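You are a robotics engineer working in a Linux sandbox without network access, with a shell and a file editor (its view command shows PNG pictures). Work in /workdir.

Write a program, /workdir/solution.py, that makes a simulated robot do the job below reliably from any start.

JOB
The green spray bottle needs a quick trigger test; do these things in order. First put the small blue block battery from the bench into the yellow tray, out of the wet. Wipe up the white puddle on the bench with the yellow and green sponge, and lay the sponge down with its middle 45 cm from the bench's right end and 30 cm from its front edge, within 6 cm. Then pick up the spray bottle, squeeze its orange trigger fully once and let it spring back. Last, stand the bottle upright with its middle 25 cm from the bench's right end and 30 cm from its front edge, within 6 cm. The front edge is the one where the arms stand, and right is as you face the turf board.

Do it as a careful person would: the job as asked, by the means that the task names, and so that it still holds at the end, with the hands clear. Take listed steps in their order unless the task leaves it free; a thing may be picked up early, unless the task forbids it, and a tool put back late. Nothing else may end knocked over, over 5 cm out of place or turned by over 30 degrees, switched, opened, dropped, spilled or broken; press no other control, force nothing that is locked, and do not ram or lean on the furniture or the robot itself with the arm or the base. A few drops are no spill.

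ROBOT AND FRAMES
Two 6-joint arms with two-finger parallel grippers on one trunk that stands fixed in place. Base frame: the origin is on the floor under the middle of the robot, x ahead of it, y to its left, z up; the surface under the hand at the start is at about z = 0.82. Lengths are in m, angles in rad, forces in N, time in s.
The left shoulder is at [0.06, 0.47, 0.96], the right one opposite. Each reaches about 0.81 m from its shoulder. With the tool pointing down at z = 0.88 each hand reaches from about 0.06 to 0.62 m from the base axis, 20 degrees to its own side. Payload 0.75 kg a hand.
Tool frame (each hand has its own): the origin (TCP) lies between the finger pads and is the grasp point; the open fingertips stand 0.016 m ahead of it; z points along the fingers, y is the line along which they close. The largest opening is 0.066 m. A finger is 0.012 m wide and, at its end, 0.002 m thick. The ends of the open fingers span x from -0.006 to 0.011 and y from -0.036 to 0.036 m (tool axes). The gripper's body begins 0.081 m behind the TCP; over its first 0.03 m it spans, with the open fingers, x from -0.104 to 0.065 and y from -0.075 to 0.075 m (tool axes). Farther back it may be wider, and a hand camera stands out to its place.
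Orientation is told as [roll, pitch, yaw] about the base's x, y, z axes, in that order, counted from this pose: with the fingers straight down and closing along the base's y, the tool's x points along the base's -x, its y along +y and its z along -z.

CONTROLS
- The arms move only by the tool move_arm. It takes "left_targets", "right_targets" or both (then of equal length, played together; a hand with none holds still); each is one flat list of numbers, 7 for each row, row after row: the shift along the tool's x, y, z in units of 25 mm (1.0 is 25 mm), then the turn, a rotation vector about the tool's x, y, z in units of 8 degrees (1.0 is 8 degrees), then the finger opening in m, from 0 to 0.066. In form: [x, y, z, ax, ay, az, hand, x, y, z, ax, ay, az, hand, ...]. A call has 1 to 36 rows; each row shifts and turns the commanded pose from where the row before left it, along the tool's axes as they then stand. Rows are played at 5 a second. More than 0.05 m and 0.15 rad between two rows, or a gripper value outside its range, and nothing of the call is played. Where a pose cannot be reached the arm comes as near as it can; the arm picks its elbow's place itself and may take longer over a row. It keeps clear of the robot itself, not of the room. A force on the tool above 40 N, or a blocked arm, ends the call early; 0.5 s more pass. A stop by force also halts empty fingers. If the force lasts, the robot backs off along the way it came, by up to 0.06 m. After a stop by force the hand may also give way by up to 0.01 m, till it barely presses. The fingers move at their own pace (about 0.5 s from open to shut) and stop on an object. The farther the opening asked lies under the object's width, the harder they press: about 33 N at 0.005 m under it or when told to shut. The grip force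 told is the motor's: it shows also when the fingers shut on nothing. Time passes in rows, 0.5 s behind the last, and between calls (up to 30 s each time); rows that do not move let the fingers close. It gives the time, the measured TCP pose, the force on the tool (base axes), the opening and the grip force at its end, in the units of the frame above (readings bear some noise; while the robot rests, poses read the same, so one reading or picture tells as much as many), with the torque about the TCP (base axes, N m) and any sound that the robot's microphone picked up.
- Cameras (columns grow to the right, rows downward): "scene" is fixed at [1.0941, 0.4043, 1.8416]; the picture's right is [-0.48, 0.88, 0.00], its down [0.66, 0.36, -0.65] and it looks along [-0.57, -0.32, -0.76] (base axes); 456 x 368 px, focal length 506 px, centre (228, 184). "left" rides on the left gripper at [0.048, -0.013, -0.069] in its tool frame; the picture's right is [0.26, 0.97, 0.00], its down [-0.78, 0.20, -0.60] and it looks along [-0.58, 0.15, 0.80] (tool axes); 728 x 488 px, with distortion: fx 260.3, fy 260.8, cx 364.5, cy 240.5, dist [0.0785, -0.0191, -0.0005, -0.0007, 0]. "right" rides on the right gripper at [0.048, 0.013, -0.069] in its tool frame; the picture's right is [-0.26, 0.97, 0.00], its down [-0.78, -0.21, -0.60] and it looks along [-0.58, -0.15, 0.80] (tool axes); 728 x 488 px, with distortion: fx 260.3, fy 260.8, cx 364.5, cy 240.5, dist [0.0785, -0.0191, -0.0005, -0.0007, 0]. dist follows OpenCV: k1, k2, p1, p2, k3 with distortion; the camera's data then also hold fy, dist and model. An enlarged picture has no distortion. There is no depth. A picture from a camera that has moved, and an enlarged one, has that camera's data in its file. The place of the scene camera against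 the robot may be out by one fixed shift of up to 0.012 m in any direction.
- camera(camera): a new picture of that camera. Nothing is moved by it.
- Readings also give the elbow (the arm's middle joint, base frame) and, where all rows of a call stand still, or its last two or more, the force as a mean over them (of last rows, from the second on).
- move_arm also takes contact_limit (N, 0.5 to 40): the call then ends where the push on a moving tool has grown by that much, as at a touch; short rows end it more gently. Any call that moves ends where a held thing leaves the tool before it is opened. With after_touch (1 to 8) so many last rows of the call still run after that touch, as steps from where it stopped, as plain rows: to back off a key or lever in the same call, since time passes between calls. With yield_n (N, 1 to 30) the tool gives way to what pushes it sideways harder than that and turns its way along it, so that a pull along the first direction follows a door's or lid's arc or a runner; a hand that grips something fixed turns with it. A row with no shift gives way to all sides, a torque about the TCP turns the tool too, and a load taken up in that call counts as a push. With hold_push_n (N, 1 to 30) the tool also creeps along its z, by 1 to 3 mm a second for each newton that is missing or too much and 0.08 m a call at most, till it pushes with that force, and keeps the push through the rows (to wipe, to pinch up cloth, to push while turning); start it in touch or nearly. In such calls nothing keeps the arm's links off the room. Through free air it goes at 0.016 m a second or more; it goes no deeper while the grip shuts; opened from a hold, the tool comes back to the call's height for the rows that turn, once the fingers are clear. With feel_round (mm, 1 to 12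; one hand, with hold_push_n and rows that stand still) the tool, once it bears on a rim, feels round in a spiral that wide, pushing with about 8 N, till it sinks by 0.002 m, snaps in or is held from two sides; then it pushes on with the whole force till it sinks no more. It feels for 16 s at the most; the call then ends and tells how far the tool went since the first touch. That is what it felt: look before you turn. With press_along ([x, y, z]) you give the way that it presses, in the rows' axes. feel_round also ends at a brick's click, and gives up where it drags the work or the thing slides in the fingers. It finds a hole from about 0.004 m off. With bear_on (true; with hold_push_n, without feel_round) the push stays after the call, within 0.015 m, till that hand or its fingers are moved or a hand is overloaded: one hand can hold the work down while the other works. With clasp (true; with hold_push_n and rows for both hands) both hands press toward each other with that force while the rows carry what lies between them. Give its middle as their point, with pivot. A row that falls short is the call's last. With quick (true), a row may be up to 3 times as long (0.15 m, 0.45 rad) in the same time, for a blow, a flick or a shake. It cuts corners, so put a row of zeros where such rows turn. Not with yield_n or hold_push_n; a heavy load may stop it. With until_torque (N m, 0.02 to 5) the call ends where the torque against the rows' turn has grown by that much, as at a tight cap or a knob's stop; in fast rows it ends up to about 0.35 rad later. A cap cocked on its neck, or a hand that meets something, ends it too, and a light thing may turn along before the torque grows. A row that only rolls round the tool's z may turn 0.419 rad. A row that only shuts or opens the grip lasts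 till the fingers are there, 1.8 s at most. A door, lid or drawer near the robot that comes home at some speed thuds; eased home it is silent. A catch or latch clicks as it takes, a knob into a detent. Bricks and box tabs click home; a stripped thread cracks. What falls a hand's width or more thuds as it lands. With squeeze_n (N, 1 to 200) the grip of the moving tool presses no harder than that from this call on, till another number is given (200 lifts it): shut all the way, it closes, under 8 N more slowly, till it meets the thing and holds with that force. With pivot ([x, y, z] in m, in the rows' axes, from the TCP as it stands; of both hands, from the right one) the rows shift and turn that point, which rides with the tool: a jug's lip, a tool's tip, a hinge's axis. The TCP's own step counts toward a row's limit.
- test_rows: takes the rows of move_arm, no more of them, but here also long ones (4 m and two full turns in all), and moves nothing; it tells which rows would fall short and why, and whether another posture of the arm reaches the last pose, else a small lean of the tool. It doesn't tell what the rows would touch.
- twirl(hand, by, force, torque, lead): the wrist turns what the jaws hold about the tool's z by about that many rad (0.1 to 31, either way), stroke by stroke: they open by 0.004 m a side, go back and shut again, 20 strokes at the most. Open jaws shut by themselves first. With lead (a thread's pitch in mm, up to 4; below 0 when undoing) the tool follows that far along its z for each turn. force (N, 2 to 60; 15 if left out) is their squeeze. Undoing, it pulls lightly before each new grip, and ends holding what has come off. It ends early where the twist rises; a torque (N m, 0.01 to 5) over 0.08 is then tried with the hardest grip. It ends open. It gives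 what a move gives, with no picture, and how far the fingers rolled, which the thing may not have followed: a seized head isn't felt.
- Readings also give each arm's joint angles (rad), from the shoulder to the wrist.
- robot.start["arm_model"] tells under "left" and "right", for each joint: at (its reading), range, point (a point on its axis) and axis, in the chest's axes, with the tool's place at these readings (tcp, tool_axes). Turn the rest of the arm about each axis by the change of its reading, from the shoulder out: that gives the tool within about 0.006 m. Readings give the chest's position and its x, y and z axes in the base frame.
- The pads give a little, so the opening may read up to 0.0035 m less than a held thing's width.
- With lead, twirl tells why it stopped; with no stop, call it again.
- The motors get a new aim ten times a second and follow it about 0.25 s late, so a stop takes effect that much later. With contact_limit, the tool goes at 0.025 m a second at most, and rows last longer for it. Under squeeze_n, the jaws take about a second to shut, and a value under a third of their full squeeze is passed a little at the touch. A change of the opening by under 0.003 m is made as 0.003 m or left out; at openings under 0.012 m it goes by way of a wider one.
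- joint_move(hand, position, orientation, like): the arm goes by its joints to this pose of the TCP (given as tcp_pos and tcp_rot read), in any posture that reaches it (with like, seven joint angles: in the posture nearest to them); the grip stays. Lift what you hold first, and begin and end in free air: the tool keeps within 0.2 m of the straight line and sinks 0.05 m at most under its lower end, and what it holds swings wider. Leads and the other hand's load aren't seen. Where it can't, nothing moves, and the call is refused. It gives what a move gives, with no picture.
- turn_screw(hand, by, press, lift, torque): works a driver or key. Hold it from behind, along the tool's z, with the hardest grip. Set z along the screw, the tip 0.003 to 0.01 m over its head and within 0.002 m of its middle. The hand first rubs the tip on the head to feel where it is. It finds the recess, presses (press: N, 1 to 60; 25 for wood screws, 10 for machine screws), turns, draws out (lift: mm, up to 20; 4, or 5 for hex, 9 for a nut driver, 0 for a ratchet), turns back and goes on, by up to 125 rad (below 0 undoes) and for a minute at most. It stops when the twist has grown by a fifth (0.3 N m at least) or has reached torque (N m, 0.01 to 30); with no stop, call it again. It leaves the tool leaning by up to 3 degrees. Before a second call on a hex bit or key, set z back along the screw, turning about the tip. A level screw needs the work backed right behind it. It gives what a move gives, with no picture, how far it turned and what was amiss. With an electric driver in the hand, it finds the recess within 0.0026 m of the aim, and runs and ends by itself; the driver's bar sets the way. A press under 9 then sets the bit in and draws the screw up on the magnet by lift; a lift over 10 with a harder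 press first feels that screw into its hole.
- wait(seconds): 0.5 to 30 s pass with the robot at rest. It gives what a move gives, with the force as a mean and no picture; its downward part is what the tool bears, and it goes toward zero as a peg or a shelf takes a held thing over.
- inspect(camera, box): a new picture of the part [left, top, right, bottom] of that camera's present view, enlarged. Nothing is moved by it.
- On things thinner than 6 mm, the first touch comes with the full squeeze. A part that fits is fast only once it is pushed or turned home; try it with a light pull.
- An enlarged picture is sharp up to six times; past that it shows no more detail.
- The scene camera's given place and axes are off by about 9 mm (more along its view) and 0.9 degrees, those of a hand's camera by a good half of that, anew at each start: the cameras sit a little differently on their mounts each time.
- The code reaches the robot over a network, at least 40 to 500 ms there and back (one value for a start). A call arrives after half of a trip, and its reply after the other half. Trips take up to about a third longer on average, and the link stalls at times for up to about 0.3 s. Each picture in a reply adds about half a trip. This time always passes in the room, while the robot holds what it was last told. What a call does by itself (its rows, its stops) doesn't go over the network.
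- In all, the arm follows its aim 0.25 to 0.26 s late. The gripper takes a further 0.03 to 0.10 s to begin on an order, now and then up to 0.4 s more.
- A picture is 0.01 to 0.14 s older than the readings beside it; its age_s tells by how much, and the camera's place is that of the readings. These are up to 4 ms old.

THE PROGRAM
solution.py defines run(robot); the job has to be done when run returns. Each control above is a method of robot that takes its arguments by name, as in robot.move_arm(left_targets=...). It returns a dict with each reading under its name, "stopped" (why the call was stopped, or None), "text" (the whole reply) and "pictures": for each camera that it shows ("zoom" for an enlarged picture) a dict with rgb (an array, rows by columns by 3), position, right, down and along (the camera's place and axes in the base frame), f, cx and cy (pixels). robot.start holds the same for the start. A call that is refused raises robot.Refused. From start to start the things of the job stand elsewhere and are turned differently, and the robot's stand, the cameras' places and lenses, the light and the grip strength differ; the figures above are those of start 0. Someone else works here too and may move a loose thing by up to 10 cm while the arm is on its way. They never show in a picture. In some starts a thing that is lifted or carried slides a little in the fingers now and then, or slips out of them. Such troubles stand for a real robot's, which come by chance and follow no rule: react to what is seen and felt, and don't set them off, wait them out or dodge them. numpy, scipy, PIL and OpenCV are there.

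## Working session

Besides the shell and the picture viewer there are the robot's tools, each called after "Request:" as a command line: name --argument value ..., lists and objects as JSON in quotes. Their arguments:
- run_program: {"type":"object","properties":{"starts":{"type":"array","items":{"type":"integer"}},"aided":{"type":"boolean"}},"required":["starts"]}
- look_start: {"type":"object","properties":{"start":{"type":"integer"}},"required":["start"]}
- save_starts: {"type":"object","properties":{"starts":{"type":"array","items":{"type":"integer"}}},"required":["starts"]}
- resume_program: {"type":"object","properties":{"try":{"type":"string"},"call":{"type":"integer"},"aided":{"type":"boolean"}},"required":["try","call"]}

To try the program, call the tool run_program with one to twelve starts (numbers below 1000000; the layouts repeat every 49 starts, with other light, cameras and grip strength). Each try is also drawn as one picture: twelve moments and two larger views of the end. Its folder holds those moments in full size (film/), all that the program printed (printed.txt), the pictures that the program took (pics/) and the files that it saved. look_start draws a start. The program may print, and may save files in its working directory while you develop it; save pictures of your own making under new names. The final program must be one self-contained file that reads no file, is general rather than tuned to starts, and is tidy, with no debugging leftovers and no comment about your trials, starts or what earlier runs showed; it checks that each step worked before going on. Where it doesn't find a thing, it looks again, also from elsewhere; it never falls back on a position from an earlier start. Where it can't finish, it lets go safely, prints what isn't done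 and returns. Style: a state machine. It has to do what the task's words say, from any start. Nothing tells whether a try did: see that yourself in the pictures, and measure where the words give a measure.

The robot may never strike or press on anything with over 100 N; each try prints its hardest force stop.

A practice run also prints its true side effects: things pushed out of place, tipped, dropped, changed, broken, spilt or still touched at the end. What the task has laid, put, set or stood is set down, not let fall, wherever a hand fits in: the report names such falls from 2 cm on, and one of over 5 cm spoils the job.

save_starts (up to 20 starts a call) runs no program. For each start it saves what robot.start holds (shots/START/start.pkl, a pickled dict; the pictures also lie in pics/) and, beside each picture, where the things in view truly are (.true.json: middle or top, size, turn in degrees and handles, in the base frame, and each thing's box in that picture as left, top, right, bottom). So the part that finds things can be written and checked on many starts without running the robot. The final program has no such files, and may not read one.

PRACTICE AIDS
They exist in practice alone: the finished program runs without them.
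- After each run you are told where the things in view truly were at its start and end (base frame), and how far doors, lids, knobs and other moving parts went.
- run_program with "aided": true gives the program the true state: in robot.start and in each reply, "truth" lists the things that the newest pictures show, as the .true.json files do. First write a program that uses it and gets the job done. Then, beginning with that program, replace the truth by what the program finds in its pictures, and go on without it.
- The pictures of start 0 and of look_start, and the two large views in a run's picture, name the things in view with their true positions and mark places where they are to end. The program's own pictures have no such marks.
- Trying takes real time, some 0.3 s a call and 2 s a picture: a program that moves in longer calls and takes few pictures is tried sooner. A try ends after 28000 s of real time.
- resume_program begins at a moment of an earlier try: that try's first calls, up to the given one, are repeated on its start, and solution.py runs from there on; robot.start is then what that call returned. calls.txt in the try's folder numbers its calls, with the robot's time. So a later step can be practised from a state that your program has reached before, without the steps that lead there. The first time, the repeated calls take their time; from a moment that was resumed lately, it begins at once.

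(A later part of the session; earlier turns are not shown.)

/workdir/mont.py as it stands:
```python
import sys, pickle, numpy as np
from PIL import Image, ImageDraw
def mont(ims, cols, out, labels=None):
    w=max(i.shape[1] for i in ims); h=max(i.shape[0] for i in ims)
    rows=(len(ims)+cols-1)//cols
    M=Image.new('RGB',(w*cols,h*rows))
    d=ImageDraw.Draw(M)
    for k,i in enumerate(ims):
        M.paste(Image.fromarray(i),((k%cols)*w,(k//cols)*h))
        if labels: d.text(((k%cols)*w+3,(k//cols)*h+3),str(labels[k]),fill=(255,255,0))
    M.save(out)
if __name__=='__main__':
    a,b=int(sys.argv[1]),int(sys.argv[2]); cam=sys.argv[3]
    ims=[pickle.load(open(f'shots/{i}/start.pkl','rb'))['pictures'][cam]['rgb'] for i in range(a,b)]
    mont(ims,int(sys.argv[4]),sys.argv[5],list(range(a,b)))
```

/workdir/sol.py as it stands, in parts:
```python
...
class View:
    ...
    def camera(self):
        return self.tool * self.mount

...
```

Request:
run_program --starts '[300,301,302,303,304,305,306,307,308,309,310,311]'

```text
start 300: the program ran to its end; ended at 282 s after 154 calls; force stops 0; side effects: none; picture: runs/046_start300/film.png
truly, at the start (base frame, m): block battery middle [0.585, -0.003, 0.828], turned -122.0 degrees; samples tray middle [0.579, 0.31, 0.84], turned -151.0 degrees; sponge middle [0.364, 0.223, 0.836]; bench top top [0.615, 0.37, 0.82], turned -90.0 degrees; small spray bottle trigger middle [0.342, -0.126, 1.001], turned to -0.0 degrees (shut 0.0, open 20.0); small spray bottle middle [0.372, -0.123, 0.933], turned 9.0 degrees; barbed end stop middle [0.559, 0.265, 0.831], turned -161.0 degrees; barbed tee middle [0.543, 0.316, 0.831], turned -151.0 degrees; pipe offcut middle [0.405, 0.45, 0.828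], turned -90.0 degrees; barbed joiner middle [0.621, 0.297, 0.831], turned -143.0 degrees; barbed elbow middle [0.601, 0.348, 0.831], turned -151.0 degrees; filter head middle [0.725, -0.13, 0.917], turned -90.0 degrees; sprinkler cap with the brown nozzle middle [0.73, -0.035, 0.946], turned -90.0 degrees; catch cup middle [0.72, 0.14, 0.868], turned -90.0 degrees; sprinkler riser with the brown nozzle middle [0.73, -0.035, 0.9], slid to -0.0 (shut 0.0, open 0.08); filter bowl middle [0.725, -0.13, 0.861], turned -90.0 degrees
truly, at the end (base frame, m): block battery middle [0.6, 0.32, 0.831], turned -61.0 degrees; samples tray middle [0.582, 0.307, 0.84], turned -151.0 degrees; sponge middle [0.543, 0.05, 0.836]; bench top top [0.615, 0.37, 0.82], turned -90.0 degrees; small spray bottle trigger middle [0.487, -0.188, 1.0], turned to -0.0 degrees (shut 0.0, open 20.0); small spray bottle middle [0.514, -0.173, 0.932], turned 30.0 degrees; pipe offcut middle [0.405, 0.45, 0.828], turned -90.0 degrees; measuring jug middle [0.36, 0.685, 0.892], turned -90.0 degrees; barbed tee middle [0.547, 0.314, 0.831], turned -151.0 degrees; barbed end stop middle [0.563, 0.263, 0.831], turned -161.0 degrees; barbed elbow middle [0.607, 0.347, 0.831], turned -140.0 degrees
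truly, parts that move: small spray bottle trigger turns from 0 (shut) to 20 (open) degrees: -0 at the start, -0 to 20 on the way, -0 at the end; sprinkler riser with the brown nozzle slides from 0 (shut) to 80 (open) mm: -0 at the start, -0 to -0 on the way, -0 at the end; sprinkler riser with the green nozzle slides from 0 (shut) to 45 (open) mm: -0 at the start, -0 to -0 on the way, -0 at the end

start 301: the program ran to its end; ended at 265 s after 162 calls; force stops 0; side effects: none; picture: runs/046_start301/film.png
truly, at the start (base frame, m): block battery middle [0.602, -0.022, 0.828], turned 36.0 degrees; samples tray middle [0.589, 0.371, 0.84], turned 49.0 degrees; sponge middle [0.371, 0.198, 0.836]; bench top top [0.665, 0.37, 0.82], turned -90.0 degrees; small spray bottle trigger middle [0.37, -0.22, 1.0], turned to -0.0 degrees (shut 0.0, open 20.0); small spray bottle middle [0.382, -0.192, 0.932], turned 67.0 degrees; pipe offcut middle [0.43, 0.45, 0.828], turned -90.0 degrees; barbed elbow middle [0.581, 0.327, 0.831], turned 48.0 degrees; barbed joiner middle [0.545, 0.37, 0.831], turned 57.0 degrees
truly, at the end (base frame, m): block battery middle [0.587, 0.361, 0.831], turned 78.0 degrees; samples tray middle [0.591, 0.371, 0.84], turned 49.0 degrees; sponge middle [0.591, 0.046, 0.836]; bench top top [0.665, 0.37, 0.82], turned -90.0 degrees; small spray bottle trigger middle [0.534, -0.189, 1.0], turned to -0.0 degrees (shut 0.0, open 20.0); small spray bottle middle [0.561, -0.174, 0.932], turned 29.0 degrees; pipe offcut middle [0.43, 0.45, 0.828], turned -90.0 degrees; barbed joiner middle [0.543, 0.372, 0.831], turned 72.0 degrees; measuring jug middle [0.41, 0.685, 0.892], turned -90.0 degrees; barbed elbow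 middle [0.583, 0.327, 0.831], turned 49.0 degrees; barbed end stop middle [0.595, 0.419, 0.831], turned 39.0 degrees
truly, parts that move: small spray bottle trigger turns from 0 (shut) to 20 (open) degrees: -0 at the start, -0 to 20 on the way, -0 at the end; sprinkler riser with the green nozzle slides from 0 (shut) to 45 (open) mm: -0 at the start, -0 to -0 on the way, -0 at the end; sprinkler riser with the brown nozzle slides from 0 (shut) to 80 (open) mm: -0 at the start, -0 to -0 on the way, -0 at the end; drip line bleed lever turns from 0 (shut) to 90 (open) degrees: 0 at the start, 0 to 0 on the way, 0 at the end

start 302: the program ran to its end; ended at 267 s after 154 calls; force stops 0; side effects: none; picture: runs/046_start302/film.png
truly, at the start (base frame, m): block battery middle [0.454, 0.185, 0.828], turned -30.0 degrees; samples tray middle [0.437, 0.318, 0.84], turned -175.0 degrees; sponge middle [0.339, 0.115, 0.836]; small spray bottle trigger middle [0.286, -0.261, 1.0], turned to -0.0 degrees (shut 0.0, open 20.0); small spray bottle middle [0.258, -0.25, 0.932], turned 159.0 degrees; barbed end stop middle [0.401, 0.285, 0.831], turned 175.0 degrees; barbed joiner middle [0.47, 0.289, 0.831], turned -167.0 degrees; barbed tee middle [0.407, 0.338, 0.831], turned -175.0 degrees; barbed elbow middle [0.473, 0.344, 0.831], turned -175.0 degrees; pipe offcut middle [0.362, 0.45, 0.828], turned -90.0 degrees; catch cup middle [0.677, 0.14, 0.868], turned -90.0 degrees; sprinkler cap with the green nozzle middle [0.692, 0.035, 0.911], turned -90.0 degrees; sprinkler cap with the brown nozzle middle [0.687, -0.035, 0.946], turned -90.0 degrees; sprinkler riser with the green nozzle middle [0.692, 0.035, 0.882], slid to -0.0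 (shut 0.0, open 0.045); catch cup middle [0.687, 0.24, 0.868], turned -90.0 degrees; short pop-up sprinkler middle [0.692, 0.035, 0.862], turned -90.0 degrees
truly, at the end (base frame, m): block battery middle [0.444, 0.318, 0.831], turned -161.0 degrees; samples tray middle [0.439, 0.317, 0.84], turned -175.0 degrees; sponge middle [0.491, 0.05, 0.836]; bench top top [0.565, 0.37, 0.82], turned -90.0 degrees; small spray bottle trigger middle [0.522, -0.133, 1.0], turned to -0.0 degrees (shut 0.0, open 20.0); small spray bottle middle [0.495, -0.148, 0.932], turned -151.0 degrees; pipe offcut middle [0.362, 0.45, 0.828], turned -90.0 degrees; barbed tee middle [0.409, 0.338, 0.831], turned -175.0 degrees; barbed end stop middle [0.403, 0.284, 0.831], turned 175.0 degrees; barbed elbow middle [0.474, 0.344, 0.831], turned -175.0 degrees; barbed joiner middle [0.471, 0.288, 0.831], turned -167.0 degrees; measuring jug middle [0.31, 0.685, 0.892], turned -90.0 degrees
truly, parts that move: small spray bottle trigger turns from 0 (shut) to 20 (open) degrees: -0 at the start, -0 to 20 on the way, -0 at the end; sprinkler riser with the green nozzle slides from 0 (shut) to 45 (open) mm: -0 at the start, -0 to -0 on the way, -0 at the end; sprinkler riser with the brown nozzle slides from 0 (shut) to 80 (open) mm: -0 at the start, -0 to -0 on the way, -0 at the end; blue tap lever turns from 0 (shut) to 90 (open) degrees: 0 at the start, 0 to 0 on the way, 0 at the end

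start 303: the program ran to its end; ended at 283 s after 177 calls; force stops 0; side effects: none; picture: runs/046_start303/film.png
truly, at the start (base frame, m): block battery middle [0.493, 0.141, 0.828], turned 177.0 degrees; samples tray middle [0.546, 0.303, 0.84], turned -170.0 degrees; sponge middle [0.368, 0.266, 0.836]; bench top top [0.615, 0.42, 0.82], turned -90.0 degrees; small spray bottle trigger middle [0.355, -0.156, 1.0], turned to -0.0 degrees (shut 0.0, open 20.0); small spray bottle middle [0.35, -0.125, 0.932], turned 98.0 degrees; barbed end stop middle [0.513, 0.267, 0.831], turned 180.0 degrees; barbed tee middle [0.515, 0.321, 0.831], turned -170.0 degrees; barbed joiner middle [0.581, 0.277, 0.831], turned -162.0 degrees; barbed elbow middle [0.579, 0.332, 0.831], turned -170.0 degrees; pipe offcut middle [0.414, 0.5, 0.828], turned -90.0 degrees; catch cup middle [0.729, 0.19, 0.868], turned -90.0 degrees
truly, at the end (base frame, m): block battery middle [0.554, 0.306, 0.831], turned -35.0 degrees; samples tray middle [0.547, 0.303, 0.84], turned -170.0 degrees; sponge middle [0.539, 0.091, 0.836]; bench top top [0.615, 0.42, 0.82], turned -90.0 degrees; small spray bottle trigger middle [0.565, -0.084, 1.0], turned to -0.0 degrees (shut 0.0, open 20.0); small spray bottle middle [0.543, -0.105, 0.932], turned -135.0 degrees; pipe offcut middle [0.414, 0.5, 0.828], turned -90.0 degrees; barbed tee middle [0.516, 0.321, 0.831], turned -170.0 degrees; barbed end stop middle [0.514, 0.267, 0.831], turned 180.0 degrees; measuring jug middle [0.36, 0.735, 0.892], turned -90.0 degrees; barbed elbow middle [0.581, 0.332, 0.831], turned -170.0 degrees; barbed joiner middle [0.582, 0.276, 0.831], turned -162.0 degrees
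truly, parts that move: small spray bottle trigger turns from 0 (shut) to 20 (open) degrees: -0 at the start, -0 to 20 on the way, -0 at the end; sprinkler riser with the green nozzle slides from 0 (shut) to 45 (open) mm: -0 at the start, -0 to -0 on the way, -0 at the end; sprinkler riser with the brown nozzle slides from 0 (shut) to 80 (open) mm: -0 at the start, -0 to -0 on the way, -0 at the end; drip line bleed lever turns from 0 (shut) to 90 (open) degrees: 0 at the start, 0 to 0 on the way, 0 at the end; blue tap lever turns from 0 (shut) to 90 (open) degrees: 0 at the start, 0 to 0 on the way, 0 at the end; station five bleed lever turns from 0 (shut) to 90 (open) degrees: 0 at the start, 0 to 0 on the way, 0 at the end

start 304: the program ran to its end; ended at 316 s after 182 calls; force stops 0; side effects: none; picture: runs/046_start304/film.png
truly, at the start (base frame, m): block battery middle [0.577, -0.03, 0.828], turned 111.0 degrees; samples tray middle [0.59, 0.343, 0.84], turned 81.0 degrees; sponge middle [0.438, 0.277, 0.836]; bench top top [0.615, 0.37, 0.82], turned -90.0 degrees; small spray bottle trigger middle [0.386, -0.262, 1.0], turned to -0.0 degrees (shut 0.0, open 20.0); small spray bottle middle [0.417, -0.262, 0.932], turned 0.0 degrees; barbed joiner middle [0.554, 0.319, 0.831], turned 89.0 degrees; barbed elbow middle [0.606, 0.302, 0.831], turned 81.0 degrees; pipe offcut middle [0.418, 0.45, 0.828], turned -90.0 degrees; barbed end stop middle [0.567, 0.386, 0.831], turned 71.0 degrees; barbed tee middle [0.617, 0.367, 0.831], turned 81.0 degrees; catch cup middle [0.733, 0.14, 0.868], turned -90.0 degrees; sprinkler cap with the green nozzle middle [0.748, 0.035, 0.911], turned -90.0 degrees; sprinkler cap with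 the brown nozzle middle [0.743, -0.035, 0.946], turned -90.0 degrees
truly, at the end (base frame, m): block battery middle [0.593, 0.33, 0.831], turned -84.0 degrees; samples tray middle [0.592, 0.342, 0.84], turned 81.0 degrees; sponge middle [0.547, 0.055, 0.836]; bench top top [0.615, 0.37, 0.82], turned -90.0 degrees; small spray bottle trigger middle [0.487, -0.185, 1.0], turned to -0.0 degrees (shut 0.0, open 20.0); small spray bottle middle [0.513, -0.169, 0.932], turned 31.0 degrees; pipe offcut middle [0.418, 0.45, 0.828], turned -90.0 degrees; measuring jug middle [0.36, 0.685, 0.892], turned -90.0 degrees; barbed joiner middle [0.556, 0.318, 0.831], turned 89.0 degrees; barbed end stop middle [0.569, 0.386, 0.831], turned 71.0 degrees
truly, parts that move: small spray bottle trigger turns from 0 (shut) to 20 (open) degrees: -0 at the start, -0 to 20 on the way, -0 at the end; sprinkler riser with the brown nozzle slides from 0 (shut) to 80 (open) mm: -0 at the start, -0 to -0 on the way, -0 at the end; sprinkler riser with the green nozzle slides from 0 (shut) to 45 (open) mm: -0 at the start, -0 to -0 on the way, -0 at the end; station one bleed lever turns from 0 (shut) to 90 (open) degrees: 0 at the start, 0 to 0 on the way, 0 at the end

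start 305: the program ran to its end; ended at 280 s after 178 calls; force stops 0; side effects: none; picture: runs/046_start305/film.png
truly, at the start (base frame, m): block battery middle [0.61, 0.119, 0.828], turned -144.0 degrees; samples tray middle [0.557, 0.285, 0.84], turned -40.0 degrees; sponge middle [0.283, 0.164, 0.836]; bench top top [0.615, 0.37, 0.82], turned -90.0 degrees; small spray bottle trigger middle [0.29, -0.117, 1.0], turned to -0.0 degrees (shut 0.0, open 20.0); small spray bottle middle [0.288, -0.086, 0.932], turned 93.0 degrees; barbed elbow middle [0.513, 0.292, 0.831], turned -40.0 degrees; barbed tee middle [0.564, 0.249, 0.831], turned -40.0 degrees; pipe offcut middle [0.393, 0.45, 0.828], turned -90.0 degrees; barbed joiner middle [0.554, 0.329, 0.831], turned -32.0 degrees; barbed end stop middle [0.606, 0.283, 0.831], turned -50.0 degrees; catch cup middle [0.718, 0.24, 0.868], turned -90.0 degrees; catch cup middle [0.708, 0.14, 0.868], turned -90.0 degrees; catch cup middle [0.713, 0.34, 0.868], turned -90.0 degrees; sprinkler cap with the green nozzle middle [0.723, 0.035, 0.911], turned -90.0 degrees
truly, at the end (base frame, m): block battery middle [0.556, 0.293, 0.831], turned -97.0 degrees; samples tray middle [0.56, 0.285, 0.84], turned -40.0 degrees; sponge middle [0.544, 0.065, 0.836]; bench top top [0.615, 0.37, 0.82], turned -90.0 degrees; small spray bottle trigger middle [0.489, -0.185, 1.0], turned to -0.0 degrees (shut 0.0, open 20.0); small spray bottle middle [0.515, -0.169, 0.932], turned 31.0 degrees; pipe offcut middle [0.393, 0.45, 0.828], turned -90.0 degrees; barbed elbow middle [0.516, 0.291, 0.831], turned -40.0 degrees; barbed joiner middle [0.558, 0.329, 0.831], turned -32.0 degrees; barbed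 tee middle [0.567, 0.249, 0.831], turned -40.0 degrees
truly, parts that move: small spray bottle trigger turns from 0 (shut) to 20 (open) degrees: -0 at the start, -0 to 20 on the way, -0 at the end; sprinkler riser with the brown nozzle slides from 0 (shut) to 80 (open) mm: -0 at the start, -0 to -0 on the way, -0 at the end; sprinkler riser with the green nozzle slides from 0 (shut) to 45 (open) mm: -0 at the start, -0 to -0 on the way, -0 at the end

start 306: the program ran to its end; ended at 271 s after 158 calls; force stops 0; side effects: none; picture: runs/046_start306/film.png
truly, at the start (base frame, m): block battery middle [0.552, 0.005, 0.828], turned 11.0 degrees; samples tray middle [0.465, 0.371, 0.84], turned 12.0 degrees; sponge middle [0.372, 0.214, 0.836]; small spray bottle trigger middle [0.271, -0.042, 1.0], turned to -0.0 degrees (shut 0.0, open 20.0); small spray bottle middle [0.282, -0.07, 0.932], turned -69.0 degrees; barbed elbow middle [0.433, 0.341, 0.831], turned 12.0 degrees; barbed tee middle [0.497, 0.354, 0.831], turned 12.0 degrees; barbed joiner middle [0.429, 0.396, 0.831], turned 20.0 degrees; barbed end stop middle [0.497, 0.408, 0.831], turned 2.0 degrees; catch cup middle [0.672, 0.19, 0.868], turned -90.0 degrees; pipe offcut middle [0.357, 0.5, 0.828], turned -90.0 degrees; sprinkler cap with the green nozzle middle [0.687, 0.085, 0.911], turned -90.0 degrees; catch cup middle [0.682, 0.29, 0.868], turned -90.0 degrees; sprinkler riser with the green nozzle middle [0.687, 0.085, 0.882], slid to -0.0 (shut 0.0, open 0.045); sprinkler cap with the brown nozzle middle [0.682, 0.015, 0.946], turned -90.0 degrees; short pop-up sprinkler middle [0.687, 0.085, 0.862], turned -90.0 degrees
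truly, at the end (base frame, m): block battery middle [0.463, 0.371, 0.831], turned 101.0 degrees; samples tray middle [0.469, 0.373, 0.84], turned 12.0 degrees; sponge middle [0.485, 0.09, 0.836]; bench top top [0.565, 0.42, 0.82], turned -90.0 degrees; small spray bottle trigger middle [0.518, -0.077, 1.0], turned to -0.0 degrees (shut 0.0, open 20.0); small spray bottle middle [0.496, -0.098, 0.932], turned -136.0 degrees; pipe offcut middle [0.357, 0.5, 0.828], turned -90.0 degrees; barbed joiner middle [0.432, 0.399, 0.831], turned 26.0 degrees; barbed elbow middle [0.437, 0.342, 0.831], turned 11.0 degrees; barbed end stop middle [0.501, 0.409, 0.831], turned 2.0 degrees; barbed tee middle [0.501, 0.355, 0.831], turned 12.0 degrees
truly, parts that move: small spray bottle trigger turns from 0 (shut) to 20 (open) degrees: -0 at the start, -0 to 20 on the way, -0 at the end; sprinkler riser with the green nozzle slides from 0 (shut) to 45 (open) mm: -0 at the start, -0 to -0 on the way, -0 at the end; sprinkler riser with the brown nozzle slides from 0 (shut) to 80 (open) mm: -0 at the start, -0 to -0 on the way, -0 at the end; blue tap lever turns from 0 (shut) to 90 (open) degrees: 0 at the start, 0 to 0 on the way, 0 at the end; drip line bleed lever turns from 0 (shut) to 90 (open) degrees: 0 at the start, 0 to 0 on the way, 0 at the end

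start 307: the program ran to its end; ended at 320 s after 197 calls; force stops 0; side effects: none; picture: runs/046_start307/film.png
truly, at the start (base frame, m): block battery middle [0.597, -0.063, 0.828], turned 52.0 degrees; samples tray middle [0.507, 0.232, 0.84], turned 178.0 degrees; sponge middle [0.293, 0.121, 0.836]; bench top top [0.615, 0.27, 0.82], turned -90.0 degrees; small spray bottle trigger middle [0.35, -0.194, 1.0], turned to -0.0 degrees (shut 0.0, open 20.0); small spray bottle middle [0.37, -0.217, 0.932], turned -48.0 degrees; barbed end stop middle [0.467, 0.204, 0.831], turned 168.0 degrees; barbed tee middle [0.48, 0.256, 0.831], turned 178.0 degrees; barbed joiner middle [0.536, 0.199, 0.831], turned -174.0 degrees; pipe offcut middle [0.38, 0.35, 0.828], turned -90.0 degrees; barbed elbow middle [0.546, 0.254, 0.831], turned 178.0 degrees; filter head middle [0.7, -0.23, 0.917], turned -90.0 degrees; sprinkler cap with the brown nozzle middle [0.705, -0.135, 0.946], turned -90.0 degrees; sprinkler riser with the brown nozzle middle [0.705, -0.135, 0.9], slid to -0.0 (shut 0.0, open 0.08); filter bowl middle [0.7, -0.23, 0.861], turned -90.0 degrees; tall pop-up sprinkler middle [0.705, -0.135, 0.88], turned -90.0 degrees
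truly, at the end (base frame, m): block battery middle [0.518, 0.231, 0.831], turned 73.0 degrees; samples tray middle [0.508, 0.231, 0.84], turned 178.0 degrees; sponge middle [0.532, -0.032, 0.836]; bench top top [0.615, 0.27, 0.82], turned -90.0 degrees; small spray bottle trigger middle [0.573, -0.23, 1.0], turned to -0.0 degrees (shut 0.0, open 20.0); small spray bottle middle [0.547, -0.245, 0.932], turned -150.0 degrees; pipe offcut middle [0.38, 0.35, 0.828], turned -90.0 degrees; barbed tee middle [0.481, 0.255, 0.831], turned 178.0 degrees; barbed end stop middle [0.468, 0.203, 0.831], turned 168.0 degrees; barbed elbow middle [0.547, 0.253, 0.831], turned 178.0 degrees; barbed joiner middle [0.537, 0.199, 0.831], turned -174.0 degrees; insulating tape middle [0.545, 0.585, 0.829], turned -90.0 degrees
truly, parts that move: small spray bottle trigger turns from 0 (shut) to 20 (open) degrees: -0 at the start, -0 to 20 on the way, -0 at the end; sprinkler riser with the brown nozzle slides from 0 (shut) to 80 (open) mm: -0 at the start, -0 to -0 on the way, -0 at the end; sprinkler riser with the green nozzle slides from 0 (shut) to 45 (open) mm: -0 at the start, -0 to -0 on the way, -0 at the end

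start 308: the program ran to its end; ended at 292 s after 183 calls; force stops 0; side effects: none; picture: runs/046_start308/film.png
truly, at the start (base frame, m): block battery middle [0.657, -0.1, 0.828], turned -92.0 degrees; samples tray middle [0.535, 0.265, 0.84], turned 38.0 degrees; sponge middle [0.315, 0.126, 0.836]; bench top top [0.615, 0.27, 0.82], turned -90.0 degrees; small spray bottle trigger middle [0.26, -0.244, 1.0], turned to -0.0 degrees (shut 0.0, open 20.0); small spray bottle middle [0.29, -0.246, 0.932], turned -3.0 degrees; filter head middle [0.732, -0.23, 0.917], turned -90.0 degrees; barbed elbow middle [0.519, 0.224, 0.831], turned 38.0 degrees; barbed joiner middle [0.492, 0.272, 0.831], turned 46.0 degrees; sprinkler cap with the brown nozzle middle [0.737, -0.135, 0.946], turned -90.0 degrees; filter bowl middle [0.732, -0.23, 0.861], turned -90.0 degrees; pipe offcut middle [0.412, 0.35, 0.828], turned -90.0 degrees; sprinkler riser with the brown nozzle middle [0.737, -0.135, 0.9], slid to -0.0 (shut 0.0, open 0.08); tall pop-up sprinkler middle [0.737, -0.135, 0.88], turned -90.0 degrees; barbed tee middle [0.571, 0.264, 0.831], turned 38.0 degrees; sprinkler cap with the green nozzle middle [0.742, -0.065, 0.911], turned -90.0 degrees
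truly, at the end (base frame, m): block battery middle [0.535, 0.259, 0.831], turned -126.0 degrees; samples tray middle [0.537, 0.264, 0.84], turned 38.0 degrees; sponge middle [0.524, -0.037, 0.836]; bench top top [0.615, 0.27, 0.82], turned -90.0 degrees; small spray bottle trigger middle [0.56, -0.211, 1.0], turned to -0.0 degrees (shut 0.0, open 20.0); small spray bottle middle [0.535, -0.228, 0.932], turned -147.0 degrees; measuring jug middle [0.36, 0.585, 0.892], turned -90.0 degrees; pipe offcut middle [0.412, 0.35, 0.828], turned -90.0 degrees; barbed joiner middle [0.494, 0.27, 0.831], turned 46.0 degrees; barbed end stop middle [0.55, 0.311, 0.831], turned 28.0 degrees; barbed elbow middle [0.521, 0.222, 0.831], turned 38.0 degrees; insulating tape middle [0.545, 0.585, 0.829], turned -90.0 degrees; barbed tee middle [0.573, 0.263, 0.831], turned 38.0 degrees
truly, parts that move: small spray bottle trigger turns from 0 (shut) to 20 (open) degrees: -0 at the start, -0 to 20 on the way, -0 at the end; sprinkler riser with the brown nozzle slides from 0 (shut) to 80 (open) mm: -0 at the start, -0 to -0 on the way, -0 at the end; sprinkler riser with the green nozzle slides from 0 (shut) to 45 (open) mm: -0 at the start, -0 to -0 on the way, -0 at the end; drip line bleed lever turns from 0 (shut) to 90 (open) degrees: 0 at the start, 0 to 0 on the way, 0 at the end

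start 309: the program ran to its end; ended at 256 s after 151 calls; force stops 0; side effects: none; picture: runs/046_start309/film.png
truly, at the start (base frame, m): block battery middle [0.491, 0.142, 0.828], turned 107.0 degrees; samples tray middle [0.565, 0.272, 0.84], turned 0.0 degrees; sponge middle [0.321, 0.173, 0.836]; bench top top [0.615, 0.37, 0.82], turned -90.0 degrees; small spray bottle trigger middle [0.418, -0.169, 1.0], turned to -0.0 degrees (shut 0.0, open 20.0); small spray bottle middle [0.436, -0.194, 0.932], turned -54.0 degrees; barbed elbow middle [0.527, 0.249, 0.831], turned 0.0 degrees; barbed joiner middle [0.535, 0.304, 0.831], turned 8.0 degrees; barbed tee middle [0.593, 0.249, 0.831], turned 0.0 degrees
truly, at the end (base frame, m): block battery middle [0.555, 0.267, 0.831], turned 75.0 degrees; samples tray middle [0.568, 0.269, 0.84], turned 0.0 degrees; sponge middle [0.538, 0.046, 0.836]; bench top top [0.615, 0.37, 0.82], turned -90.0 degrees; small spray bottle trigger middle [0.568, -0.12, 1.0], turned to -0.0 degrees (shut 0.0, open 20.0); small spray bottle middle [0.542, -0.136, 0.932], turned -148.0 degrees; pipe offcut middle [0.397, 0.45, 0.828], turned -90.0 degrees; barbed joiner middle [0.538, 0.301, 0.831], turned 8.0 degrees; barbed elbow middle [0.531, 0.246, 0.831], turned 0.0 degrees; barbed end stop middle [0.607, 0.299, 0.831], turned -10.0 degrees
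truly, parts that move: small spray bottle trigger turns from 0 (shut) to 20 (open) degrees: -0 at the start, -0 to 20 on the way, -0 at the end; sprinkler riser with the brown nozzle slides from 0 (shut) to 80 (open) mm: -0 at the start, -0 to -0 on the way, -0 at the end; sprinkler riser with the green nozzle slides from 0 (shut) to 45 (open) mm: -0 at the start, -0 to -0 on the way, -0 at the end; drip line bleed lever turns from 0 (shut) to 90 (open) degrees: 0 at the start, 0 to 0 on the way, 0 at the end

start 310: the program ran to its end; ended at 243 s after 158 calls; force stops 0; side effects: none; picture: runs/046_start310/film.png
truly, at the start (base frame, m): block battery middle [0.517, 0.109, 0.828], turned -7.0 degrees; samples tray middle [0.591, 0.239, 0.84], turned 101.0 degrees; sponge middle [0.3, 0.199, 0.836]; bench top top [0.615, 0.37, 0.82], turned -90.0 degrees; small spray bottle trigger middle [0.327, -0.179, 1.0], turned to -0.0 degrees (shut 0.0, open 20.0); small spray bottle middle [0.331, -0.21, 0.932], turned -83.0 degrees; barbed joiner middle [0.565, 0.204, 0.831], turned 109.0 degrees; barbed end stop middle [0.555, 0.272, 0.831], turned 91.0 degrees; filter head middle [0.733, -0.13, 0.917], turned -90.0 degrees; pipe offcut middle [0.413, 0.45, 0.828], turned -90.0 degrees; barbed elbow middle [0.621, 0.206, 0.831], turned 101.0 degrees; barbed tee middle [0.608, 0.271, 0.831], turned 101.0 degrees; sprinkler cap with the brown nozzle middle [0.738, -0.035, 0.946], turned -90.0 degrees; filter bowl middle [0.733, -0.13, 0.861], turned -90.0 degrees; sprinkler riser with the brown nozzle middle [0.738, -0.035, 0.9], slid to -0.0 (shut 0.0, open 0.08); tall pop-up sprinkler middle [0.738, -0.035, 0.88], turned -90.0 degrees
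truly, at the end (base frame, m): block battery middle [0.593, 0.227, 0.831], turned 116.0 degrees; samples tray middle [0.593, 0.239, 0.84], turned 101.0 degrees; sponge middle [0.541, 0.045, 0.836]; bench top top [0.615, 0.37, 0.82], turned -90.0 degrees; small spray bottle trigger middle [0.554, -0.147, 1.0], turned to -0.0 degrees (shut 0.0, open 20.0); small spray bottle middle [0.527, -0.163, 0.932], turned -149.0 degrees; pipe offcut middle [0.413, 0.45, 0.828], turned -90.0 degrees; barbed end stop middle [0.557, 0.271, 0.831], turned 91.0 degrees
truly, parts that move: small spray bottle trigger turns from 0 (shut) to 20 (open) degrees: -0 at the start, -0 to 20 on the way, -0 at the end; sprinkler riser with the brown nozzle slides from 0 (shut) to 80 (open) mm: -0 at the start, -0 to -0 on the way, -0 at the end; sprinkler riser with the green nozzle slides from 0 (shut) to 45 (open) mm: -0 at the start, -0 to -0 on the way, -0 at the end; drip line bleed lever turns from 0 (shut) to 90 (open) degrees: 0 at the start, 0 to 0 on the way, 0 at the end; blue tap lever turns from 0 (shut) to 90 (open) degrees: 0 at the start, 0 to 0 on the way, 0 at the end

start 311: the program ran to its end; ended at 572 s after 339 calls; force stops 0; side effects: none; picture: runs/046_start311/film.png
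truly, at the start (base frame, m): block battery middle [0.516, -0.091, 0.828], turned -19.0 degrees; samples tray middle [0.514, 0.284, 0.84], turned -57.0 degrees; sponge middle [0.408, 0.098, 0.836]; bench top top [0.615, 0.32, 0.82], turned -90.0 degrees; small spray bottle trigger middle [0.405, -0.281, 1.0], turned to -0.0 degrees (shut 0.0, open 20.0); small spray bottle middle [0.436, -0.284, 0.932], turned -6.0 degrees; barbed tee middle [0.51, 0.248, 0.831], turned -57.0 degrees; barbed elbow middle [0.474, 0.304, 0.831], turned -58.0 degrees; filter head middle [0.7, -0.18, 0.917], turned -90.0 degrees; sprinkler cap with the brown nozzle middle [0.705, -0.085, 0.946], turned -90.0 degrees; barbed end stop middle [0.56, 0.267, 0.831], turned -67.0 degrees; filter bowl middle [0.7, -0.18, 0.861], turned -90.0 degrees; pipe offcut middle [0.38, 0.4, 0.828], turned -90.0 degrees; barbed joiner middle [0.525, 0.326, 0.831], turned -49.0 degrees; sprinkler riser with the brown nozzle middle [0.705, -0.085, 0.9], slid to -0.0 (shut 0.0, open 0.08); tall pop-up sprinkler middle [0.705, -0.085, 0.88], turned -90.0 degrees
truly, at the end (base frame, m): block battery middle [0.508, 0.289, 0.831], turned 121.0 degrees; samples tray middle [0.516, 0.284, 0.84], turned -58.0 degrees; sponge middle [0.531, -0.015, 0.836]; bench top top [0.615, 0.32, 0.82], turned -90.0 degrees; small spray bottle trigger middle [0.505, -0.218, 1.0], turned to -0.0 degrees (shut 0.0, open 20.0); small spray bottle middle [0.532, -0.202, 0.932], turned 30.0 degrees; pipe offcut middle [0.38, 0.4, 0.828], turned -90.0 degrees; barbed elbow middle [0.476, 0.303, 0.831], turned -58.0 degrees; barbed joiner middle [0.526, 0.326, 0.831], turned -50.0 degrees; barbed tee middle [0.511, 0.248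, 0.831], turned -57.0 degrees; barbed end stop middle [0.561, 0.267, 0.831], turned -68.0 degrees
truly, parts that move: small spray bottle trigger turns from 0 (shut) to 20 (open) degrees: -0 at the start, -0 to -0 on the way, -0 at the end; sprinkler riser with the brown nozzle slides from 0 (shut) to 80 (open) mm: -0 at the start, -0 to -0 on the way, -0 at the end; sprinkler riser with the green nozzle slides from 0 (shut) to 45 (open) mm: -0 at the start, -0 to -0 on the way, -0 at the end
pick_battery: the left arm stopped in row 6 (left hand): the held thing left the tool; the commanded pose is now the measured one
wipe: the sponge does not take the puddle up
```

```bash
cd /workdir && ls runs/046_start311 && cat runs/046_start311/printed.txt && wc -l runs/046_start311/calls.txt && cut -c1-220 runs/046_start311/calls.txt | sed -n '255,340p'
```

```text
calls.txt
film
film.png
pics
printed.txt
solution.py
pick_battery: the left arm stopped in row 6 (left hand): the held thing left the tool; the commanded pose is now the measured one
wipe: the sponge does not take the puddle up
339 runs/046_start311/calls.txt
255 429.4 s move_arm
256 432.0 s move_arm
257 432.1 s camera
258 435.2 s move_arm
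259 436.0 s joint_move
260 436.9 s move_arm
261 438.1 s move_arm
262 439.4 s move_arm
263 441.1 s move_arm
264 442.5 s move_arm
265 444.0 s move_arm
266 445.6 s move_arm
267 447.0 s move_arm
268 448.7 s move_arm
269 449.5 s move_arm
270 451.0 s move_arm
271 453.4 s move_arm
272 454.9 s move_arm
273 456.3 s move_arm
274 458.6 s move_arm
275 458.8 s camera
276 464.0 s move_arm
277 464.9 s joint_move
278 466.9 s move_arm
279 467.1 s camera
280 469.1 s move_arm
281 469.2 s camera
282 472.0 s move_arm
283 473.4 s move_arm
284 474.7 s move_arm
285 476.2 s move_arm
286 478.0 s move_arm
287 478.2 s camera
288 486.3 s move_arm
289 490.4 s move_arm
290 490.5 s camera
291 492.7 s move_arm
292 496.6 s joint_move
293 497.8 s move_arm
294 498.0 s camera
295 501.0 s move_arm
296 501.1 s camera
297 503.1 s move_arm
298 503.3 s camera
299 505.1 s move_arm
300 505.2 s camera
301 506.6 s move_arm
302 507.9 s move_arm
303 509.1 s move_arm
304 511.4 s move_arm
305 512.8 s move_arm
306 514.3 s move_arm
307 515.7 s move_arm
308 517.2 s move_arm
309 518.7 s move_arm
310 520.9 s move_arm
311 522.4 s move_arm
312 526.2 s joint_move
313 526.3 s camera
314 528.2 s move_arm
315 536.1 s move_arm
316 538.3 s move_arm
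317 538.5 s camera
318 540.1 s move_arm
319 541.3 s move_arm
320 542.6 s move_arm
321 543.8 s move_arm
322 545.1 s move_arm
323 546.8 s move_arm
324 547.6 s move_arm
325 549.1 s move_arm
326 551.3 s move_arm
327 551.5 s camera
328 554.5 s move_arm
329 554.7 s camera
330 557.6 s move_arm
331 557.8 s camera
332 560.5 s move_arm
333 560.6 s camera
334 564.0 s move_arm
335 566.1 s move_arm
336 566.2 s camera
337 568.9 s move_arm
338 569.0 s camera
339 571.7 s move_arm
```

View /workdir/runs/046_start311/film.png

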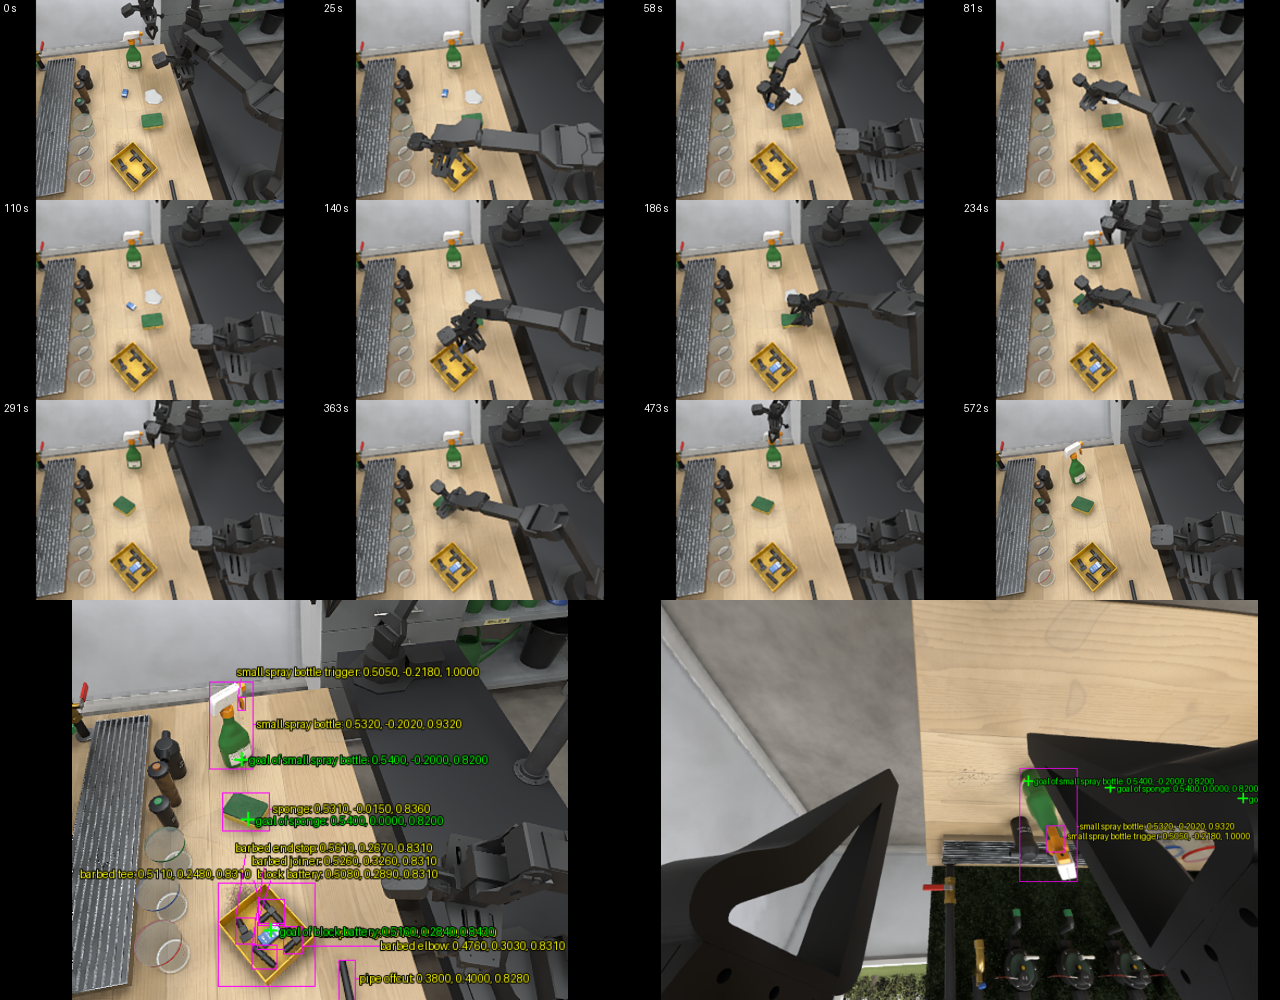

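```bash
cd /workdir && ls runs/046_start311/pics | grep png | tr '\n' ' ' && ls runs/046_start311/film && cat harness.py dev_resume.py pm.py
```

```text
000_left.png 000_right.png 000_scene.png 006_right.png 008_right.png 011_right.png 015_left.png 017_left.png 020_left.png 024_right.png 027_right.png 033_right.png 035_right.png 047_right.png 051_left.png 054_left.png 066_right.png 069_right.png 071_right.png 075_left.png 077_left.png 081_right.png 084_right.png 086_right.png 090_left.png 093_left.png 097_left.png 100_left.png 102_left.png 104_left.png 116_left.png 120_right.png 123_left.png 126_left.png 128_left.png 132_left.png 167_right.png 182_left.png 187_right.png 189_right.png 191_right.png 194_left.png 197_left.png 200_right.png 202_right.png 204_right.png 207_right.png 210_left.png 212_left.png 215_right.png 218_right.png 220_right.png 222_right.png 225_left.png 227_left.png 231_right.png 233_right.png 235_right.png 237_right.png 241_left.png 243_left.png 246_right.png 249_left.png 252_left.png 254_left.png 262_left.png 298_right.png 317_left.png 321_right.png 323_right.png 330_right.png 333_right.png 337_left.png 340_left.png 342_left.png 344_left.png 357_right.png 362_right.png 372_right.png 374_right.png 377_right.png 379_right.png 382_left.png 384_left.png 00_0s.png
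01_25s.png
02_58s.png
03_81s.png
04_110s.png
05_140s.png
06_186s.png
07_234s.png
08_291s.png
09_363s.png
10_473s.png
11_572s.png

# ======== development harness
import pickle as _pk, time as _tm
_LOG=[]
np.set_printoptions(suppress=True,linewidth=200)
def note(*a): open('log.txt','a').write(' '.join(str(np.round(x,3 if np.abs(x).max(initial=0)<1 else 1)) if isinstance(x,(np.ndarray,float)) else str(x) for x in a)+'\n')
class _Rec:
    def __init__(s,r): s._r=r; s.start=r.start; s.Refused=r.Refused; s._keep('start',{},r.start)
    def _keep(s,name,kw,rep):
        rep=dict(rep); rep['pictures']={k:{**p,'rgb':cv2.imencode('.png',np.ascontiguousarray(p['rgb']))[1]} for k,p in rep.get('pictures',{}).items()}
        _LOG.append((name,kw,rep))
    def __getattr__(s,name):
        def call(**kw):
            rep=getattr(s._r,name)(**kw); s._keep(name,kw,rep)
            if name!='camera' and name!='inspect':
                h='left' if 'left_targets' in kw or kw.get('hand')=='left' else 'right'
                extra=[l for l in rep['text'].split('\n') if not l.startswith(('left_','right_','time','chest')) and 'joints allow' not in l]
                note(f'  #{len(_LOG)-1}',rep['time'],h[0],len(kw.get(h+'_targets',[]))//7,{k:v for k,v in kw.items() if 'targets' not in k} or '',rep[h+'_tcp_pos'],'F',rep[h+'_ft_force'],'w',rep[h+'_grip_width'],rep[h+'_gripper_force'],extra or '')
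            else: note(f'  #{len(_LOG)-1}',name,kw)
            return rep
        return call
_run=run
def run(robot):
    try: _run(_Rec(robot))
    finally: _pk.dump(_LOG,open('rec.pkl','wb')); note('cpu',_tm.process_time())
def azl(g): return f"az{np.degrees(np.arctan2(-g.R[0,1],g.R[1,1])):.0f} ln{np.degrees(np.arccos(-g.R[2,2])):.0f}"

# ======== practice: going on from a moment of an earlier try
class Job(Job):
    def rise(self):
        self.battery_upset = self.robot.start['time'] > 1
        return super().rise()
_run2 = run
def run(robot):
    if 'left' not in robot.start.get('pictures', {}):
        robot.start['pictures'] = {s: robot.camera(camera=s)['pictures'][s] for s in ('left', 'right', 'scene')}
    _run2(robot)
import sys,glob,cv2
from mont import *
run=sys.argv[1]; a,b=map(int,sys.argv[2].split('-')); k=float(sys.argv[3]) if len(sys.argv)>3 else .5; cols=int(sys.argv[4]) if len(sys.argv)>4 else 4
F=[f for f in sorted(glob.glob(f'runs/{run}/pics/*.png')) if a<=int(f.split('/')[-1][:3])<=b]
P=[cv2.imread(f)[...,::-1] for f in F]
mont([cv2.resize(im,None,fx=k*488/im.shape[0],fy=k*488/im.shape[0],interpolation=cv2.INTER_AREA) for im in P],cols,'v/z.png',[f.split('/')[-1][:-4] for f in F])
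```

```bash
cd /workdir && python3 pm.py 046_start311 120-200 0.45 4; grep -n camera runs/046_start311/calls.txt | awk -F: '{printf "%s ", $2}' | cut -c1-2500
```

```text
5 9.4 s camera 7 12.3 s camera 9 14.7 s camera 12 19.9 s camera 14 22.6 s camera 16 24.9 s camera 19 37.4 s camera 21 40.1 s camera 26 47.3 s camera 28 50.1 s camera 37 63.3 s camera 40 72.3 s camera 42 75.1 s camera 52 92.8 s camera 54 95.9 s camera 56 98.5 s camera 59 104.1 s camera 61 106.9 s camera 64 113.9 s camera 66 115.7 s camera 68 117.5 s camera 71 127.2 s camera 73 129.9 s camera 77 135.6 s camera 79 140.1 s camera 81 142.4 s camera 83 144.7 s camera 93 160.2 s camera 96 165.9 s camera 99 173.4 s camera 101 175.9 s camera 103 177.9 s camera 107 182.8 s camera 137 234.4 s camera 151 255.5 s camera 155 262.3 s camera 157 265.7 s camera 159 268.2 s camera 162 273.6 s camera 164 276.4 s camera 167 281.8 s camera 169 285.5 s camera 171 288.8 s camera 173 291.3 s camera 176 296.9 s camera 178 299.7 s camera 181 305.0 s camera 183 309.3 s camera 185 312.5 s camera 187 314.9 s camera 190 320.4 s camera 192 323.1 s camera 195 328.5 s camera 197 332.8 s camera 199 336.0 s camera 201 338.4 s camera 204 343.9 s camera 206 346.7 s camera 209 352.0 s camera 212 360.6 s camera 214 363.0 s camera 216 364.8 s camera 224 374.9 s camera 257 432.1 s camera 275 458.8 s camera 279 467.1 s camera 281 469.2 s camera 287 478.2 s camera 290 490.5 s camera 294 498.0 s camera 296 501.1 s camera 298 503.3 s camera 300 505.2 s camera 313 526.3 s camera 317 538.5 s camera 327 551.5 s camera 329 554.7 s camera 331 557.8 s camera 333 560.6 s camera 336 566.2 s camera 338 569.0 s camera 
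```

View /workdir/v/z.png

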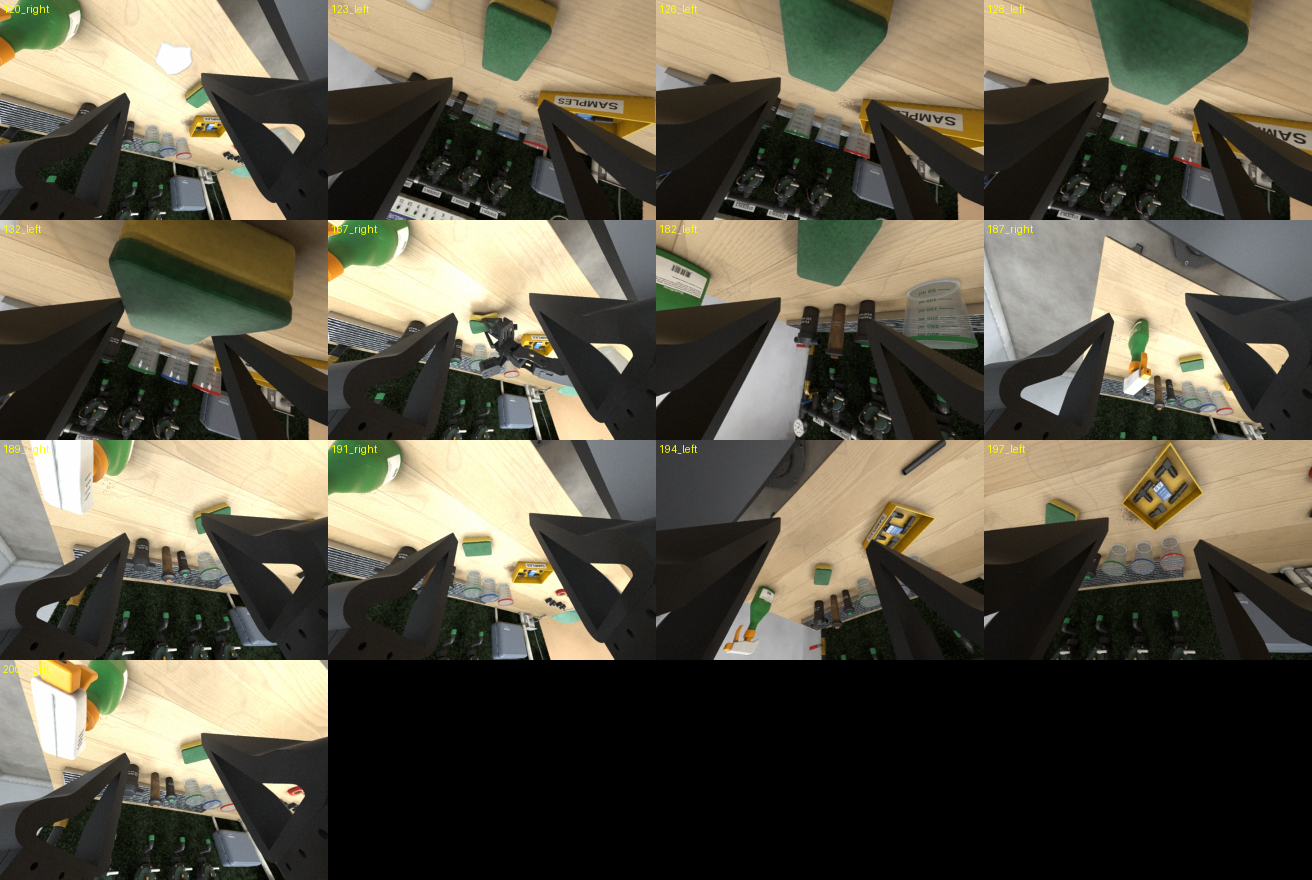

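```bash
cd /workdir && cat > solution.py <<'EOF'
def run(robot):
    s = robot.start
    print(s['time'], s.get('left_grip_width'), s.get('left_gripper_force'), [l for l in s['text'].split('\n') if not l.startswith(('left_','right_','time','chest'))][:4])
    for cam in ('left', 'right', 'scene'):
        r = robot.camera(camera=cam)
        print(cam, [t for t in r.get('truth', []) if 'trigger' in str(t)])
EOF
```

```text
(no output)
```

Request:
resume_program --try "046_start311" --call 308 --aided true

```text
start 311: the program ran to its end; ended at 518 s after 3 calls; force stops 0; side effects: spray is still touched; picture: runs/047_start311/film.png
truly, at the start (base frame, m): block battery middle [0.516, -0.091, 0.828], turned -19.0 degrees; samples tray middle [0.514, 0.284, 0.84], turned -57.0 degrees; sponge middle [0.408, 0.098, 0.836]; bench top top [0.615, 0.32, 0.82], turned -90.0 degrees; small spray bottle trigger middle [0.405, -0.281, 1.0], turned to -0.0 degrees (shut 0.0, open 20.0); small spray bottle middle [0.436, -0.284, 0.932], turned -6.0 degrees; barbed tee middle [0.51, 0.248, 0.831], turned -57.0 degrees; barbed elbow middle [0.474, 0.304, 0.831], turned -58.0 degrees; filter head middle [0.7, -0.18, 0.917], turned -90.0 degrees; sprinkler cap with the brown nozzle middle [0.705, -0.085, 0.946], turned -90.0 degrees; barbed end stop middle [0.56, 0.267, 0.831], turned -67.0 degrees; filter bowl middle [0.7, -0.18, 0.861], turned -90.0 degrees; pipe offcut middle [0.38, 0.4, 0.828], turned -90.0 degrees; barbed joiner middle [0.525, 0.326, 0.831], turned -49.0 degrees; sprinkler riser with the brown nozzle middle [0.705, -0.085, 0.9], slid to -0.0 (shut 0.0, open 0.08); tall pop-up sprinkler middle [0.705, -0.085, 0.88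], turned -90.0 degrees
truly, at the end (base frame, m): block battery middle [0.508, 0.289, 0.831], turned 121.0 degrees; samples tray middle [0.516, 0.284, 0.84], turned -58.0 degrees; sponge middle [0.531, -0.015, 0.836]; bench top top [0.615, 0.32, 0.82], turned -90.0 degrees; small spray bottle trigger middle [0.402, -0.171, 1.064], turned to -0.0 degrees (shut 0.0, open 20.0); small spray bottle middle [0.383, -0.18, 0.992], turned 174.0 degrees; filter head middle [0.7, -0.18, 0.917], turned -90.0 degrees; sprinkler cap with the brown nozzle middle [0.705, -0.085, 0.946], turned -90.0 degrees; sprinkler riser with the brown nozzle middle [0.705, -0.085, 0.9], slid to -0.0 (shut 0.0, open 0.08); filter bowl middle [0.7, -0.18, 0.861], turned -90.0 degrees; tall pop-up sprinkler middle [0.705, -0.085, 0.88], turned -90.0 degrees; sprinkler cap with the green nozzle middle [0.71, -0.015, 0.911], turned -90.0 degrees; sprinkler riser with the green nozzle middle [0.71, -0.015, 0.882], slid to -0.0 (shut 0.0, open 0.045); short pop-up sprinkler middle [0.71, -0.015, 0.862], turned -90.0 degrees; catch cup middle [0.695, 0.09, 0.868], turned -90.0 degrees
truly, parts that move: small spray bottle trigger turns from 0 (shut) to 20 (open) degrees: -0 at the start, -0 to -0 on the way, -0 at the end; sprinkler riser with the brown nozzle slides from 0 (shut) to 80 (open) mm: -0 at the start, -0 to -0 on the way, -0 at the end; sprinkler riser with the green nozzle slides from 0 (shut) to 45 (open) mm: -0 at the start, -0 to -0 on the way, -0 at the end
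517.2 0.0318 29.5 ["left joints allow a turn about the tool's z of: [3.84, -2.094]", 'heard: click']
left [{'name': 'small spray bottle trigger', 'centre': [0.402, -0.171, 1.064], 'handles': [[0.409, -0.172, 1.06]], 'moves': 'turns', 'axis': [0.14, 0.98, -0.16], 'pivot': [0.394, -0.166, 1.085], 'now': -0.0, 'shut_open': [0.0, 20.0]}]
right [{'name': 'small spray bottle trigger', 'centre': [0.402, -0.171, 1.064], 'handles': [[0.409, -0.172, 1.06]], 'moves': 'turns', 'axis': [0.14, 0.98, -0.16], 'pivot': [0.394, -0.166, 1.085], 'now': -0.0, 'shut_open': [0.0, 20.0]}]
scene [{'name': 'small spray bottle trigger', 'centre': [0.402, -0.171, 1.064], 'handles': [[0.409, -0.172, 1.06]], 'moves': 'turns', 'axis': [0.14, 0.98, -0.16], 'pivot': [0.394, -0.166, 1.085], 'now': -0.0, 'shut_open': [0.0, 20.0]}]
```

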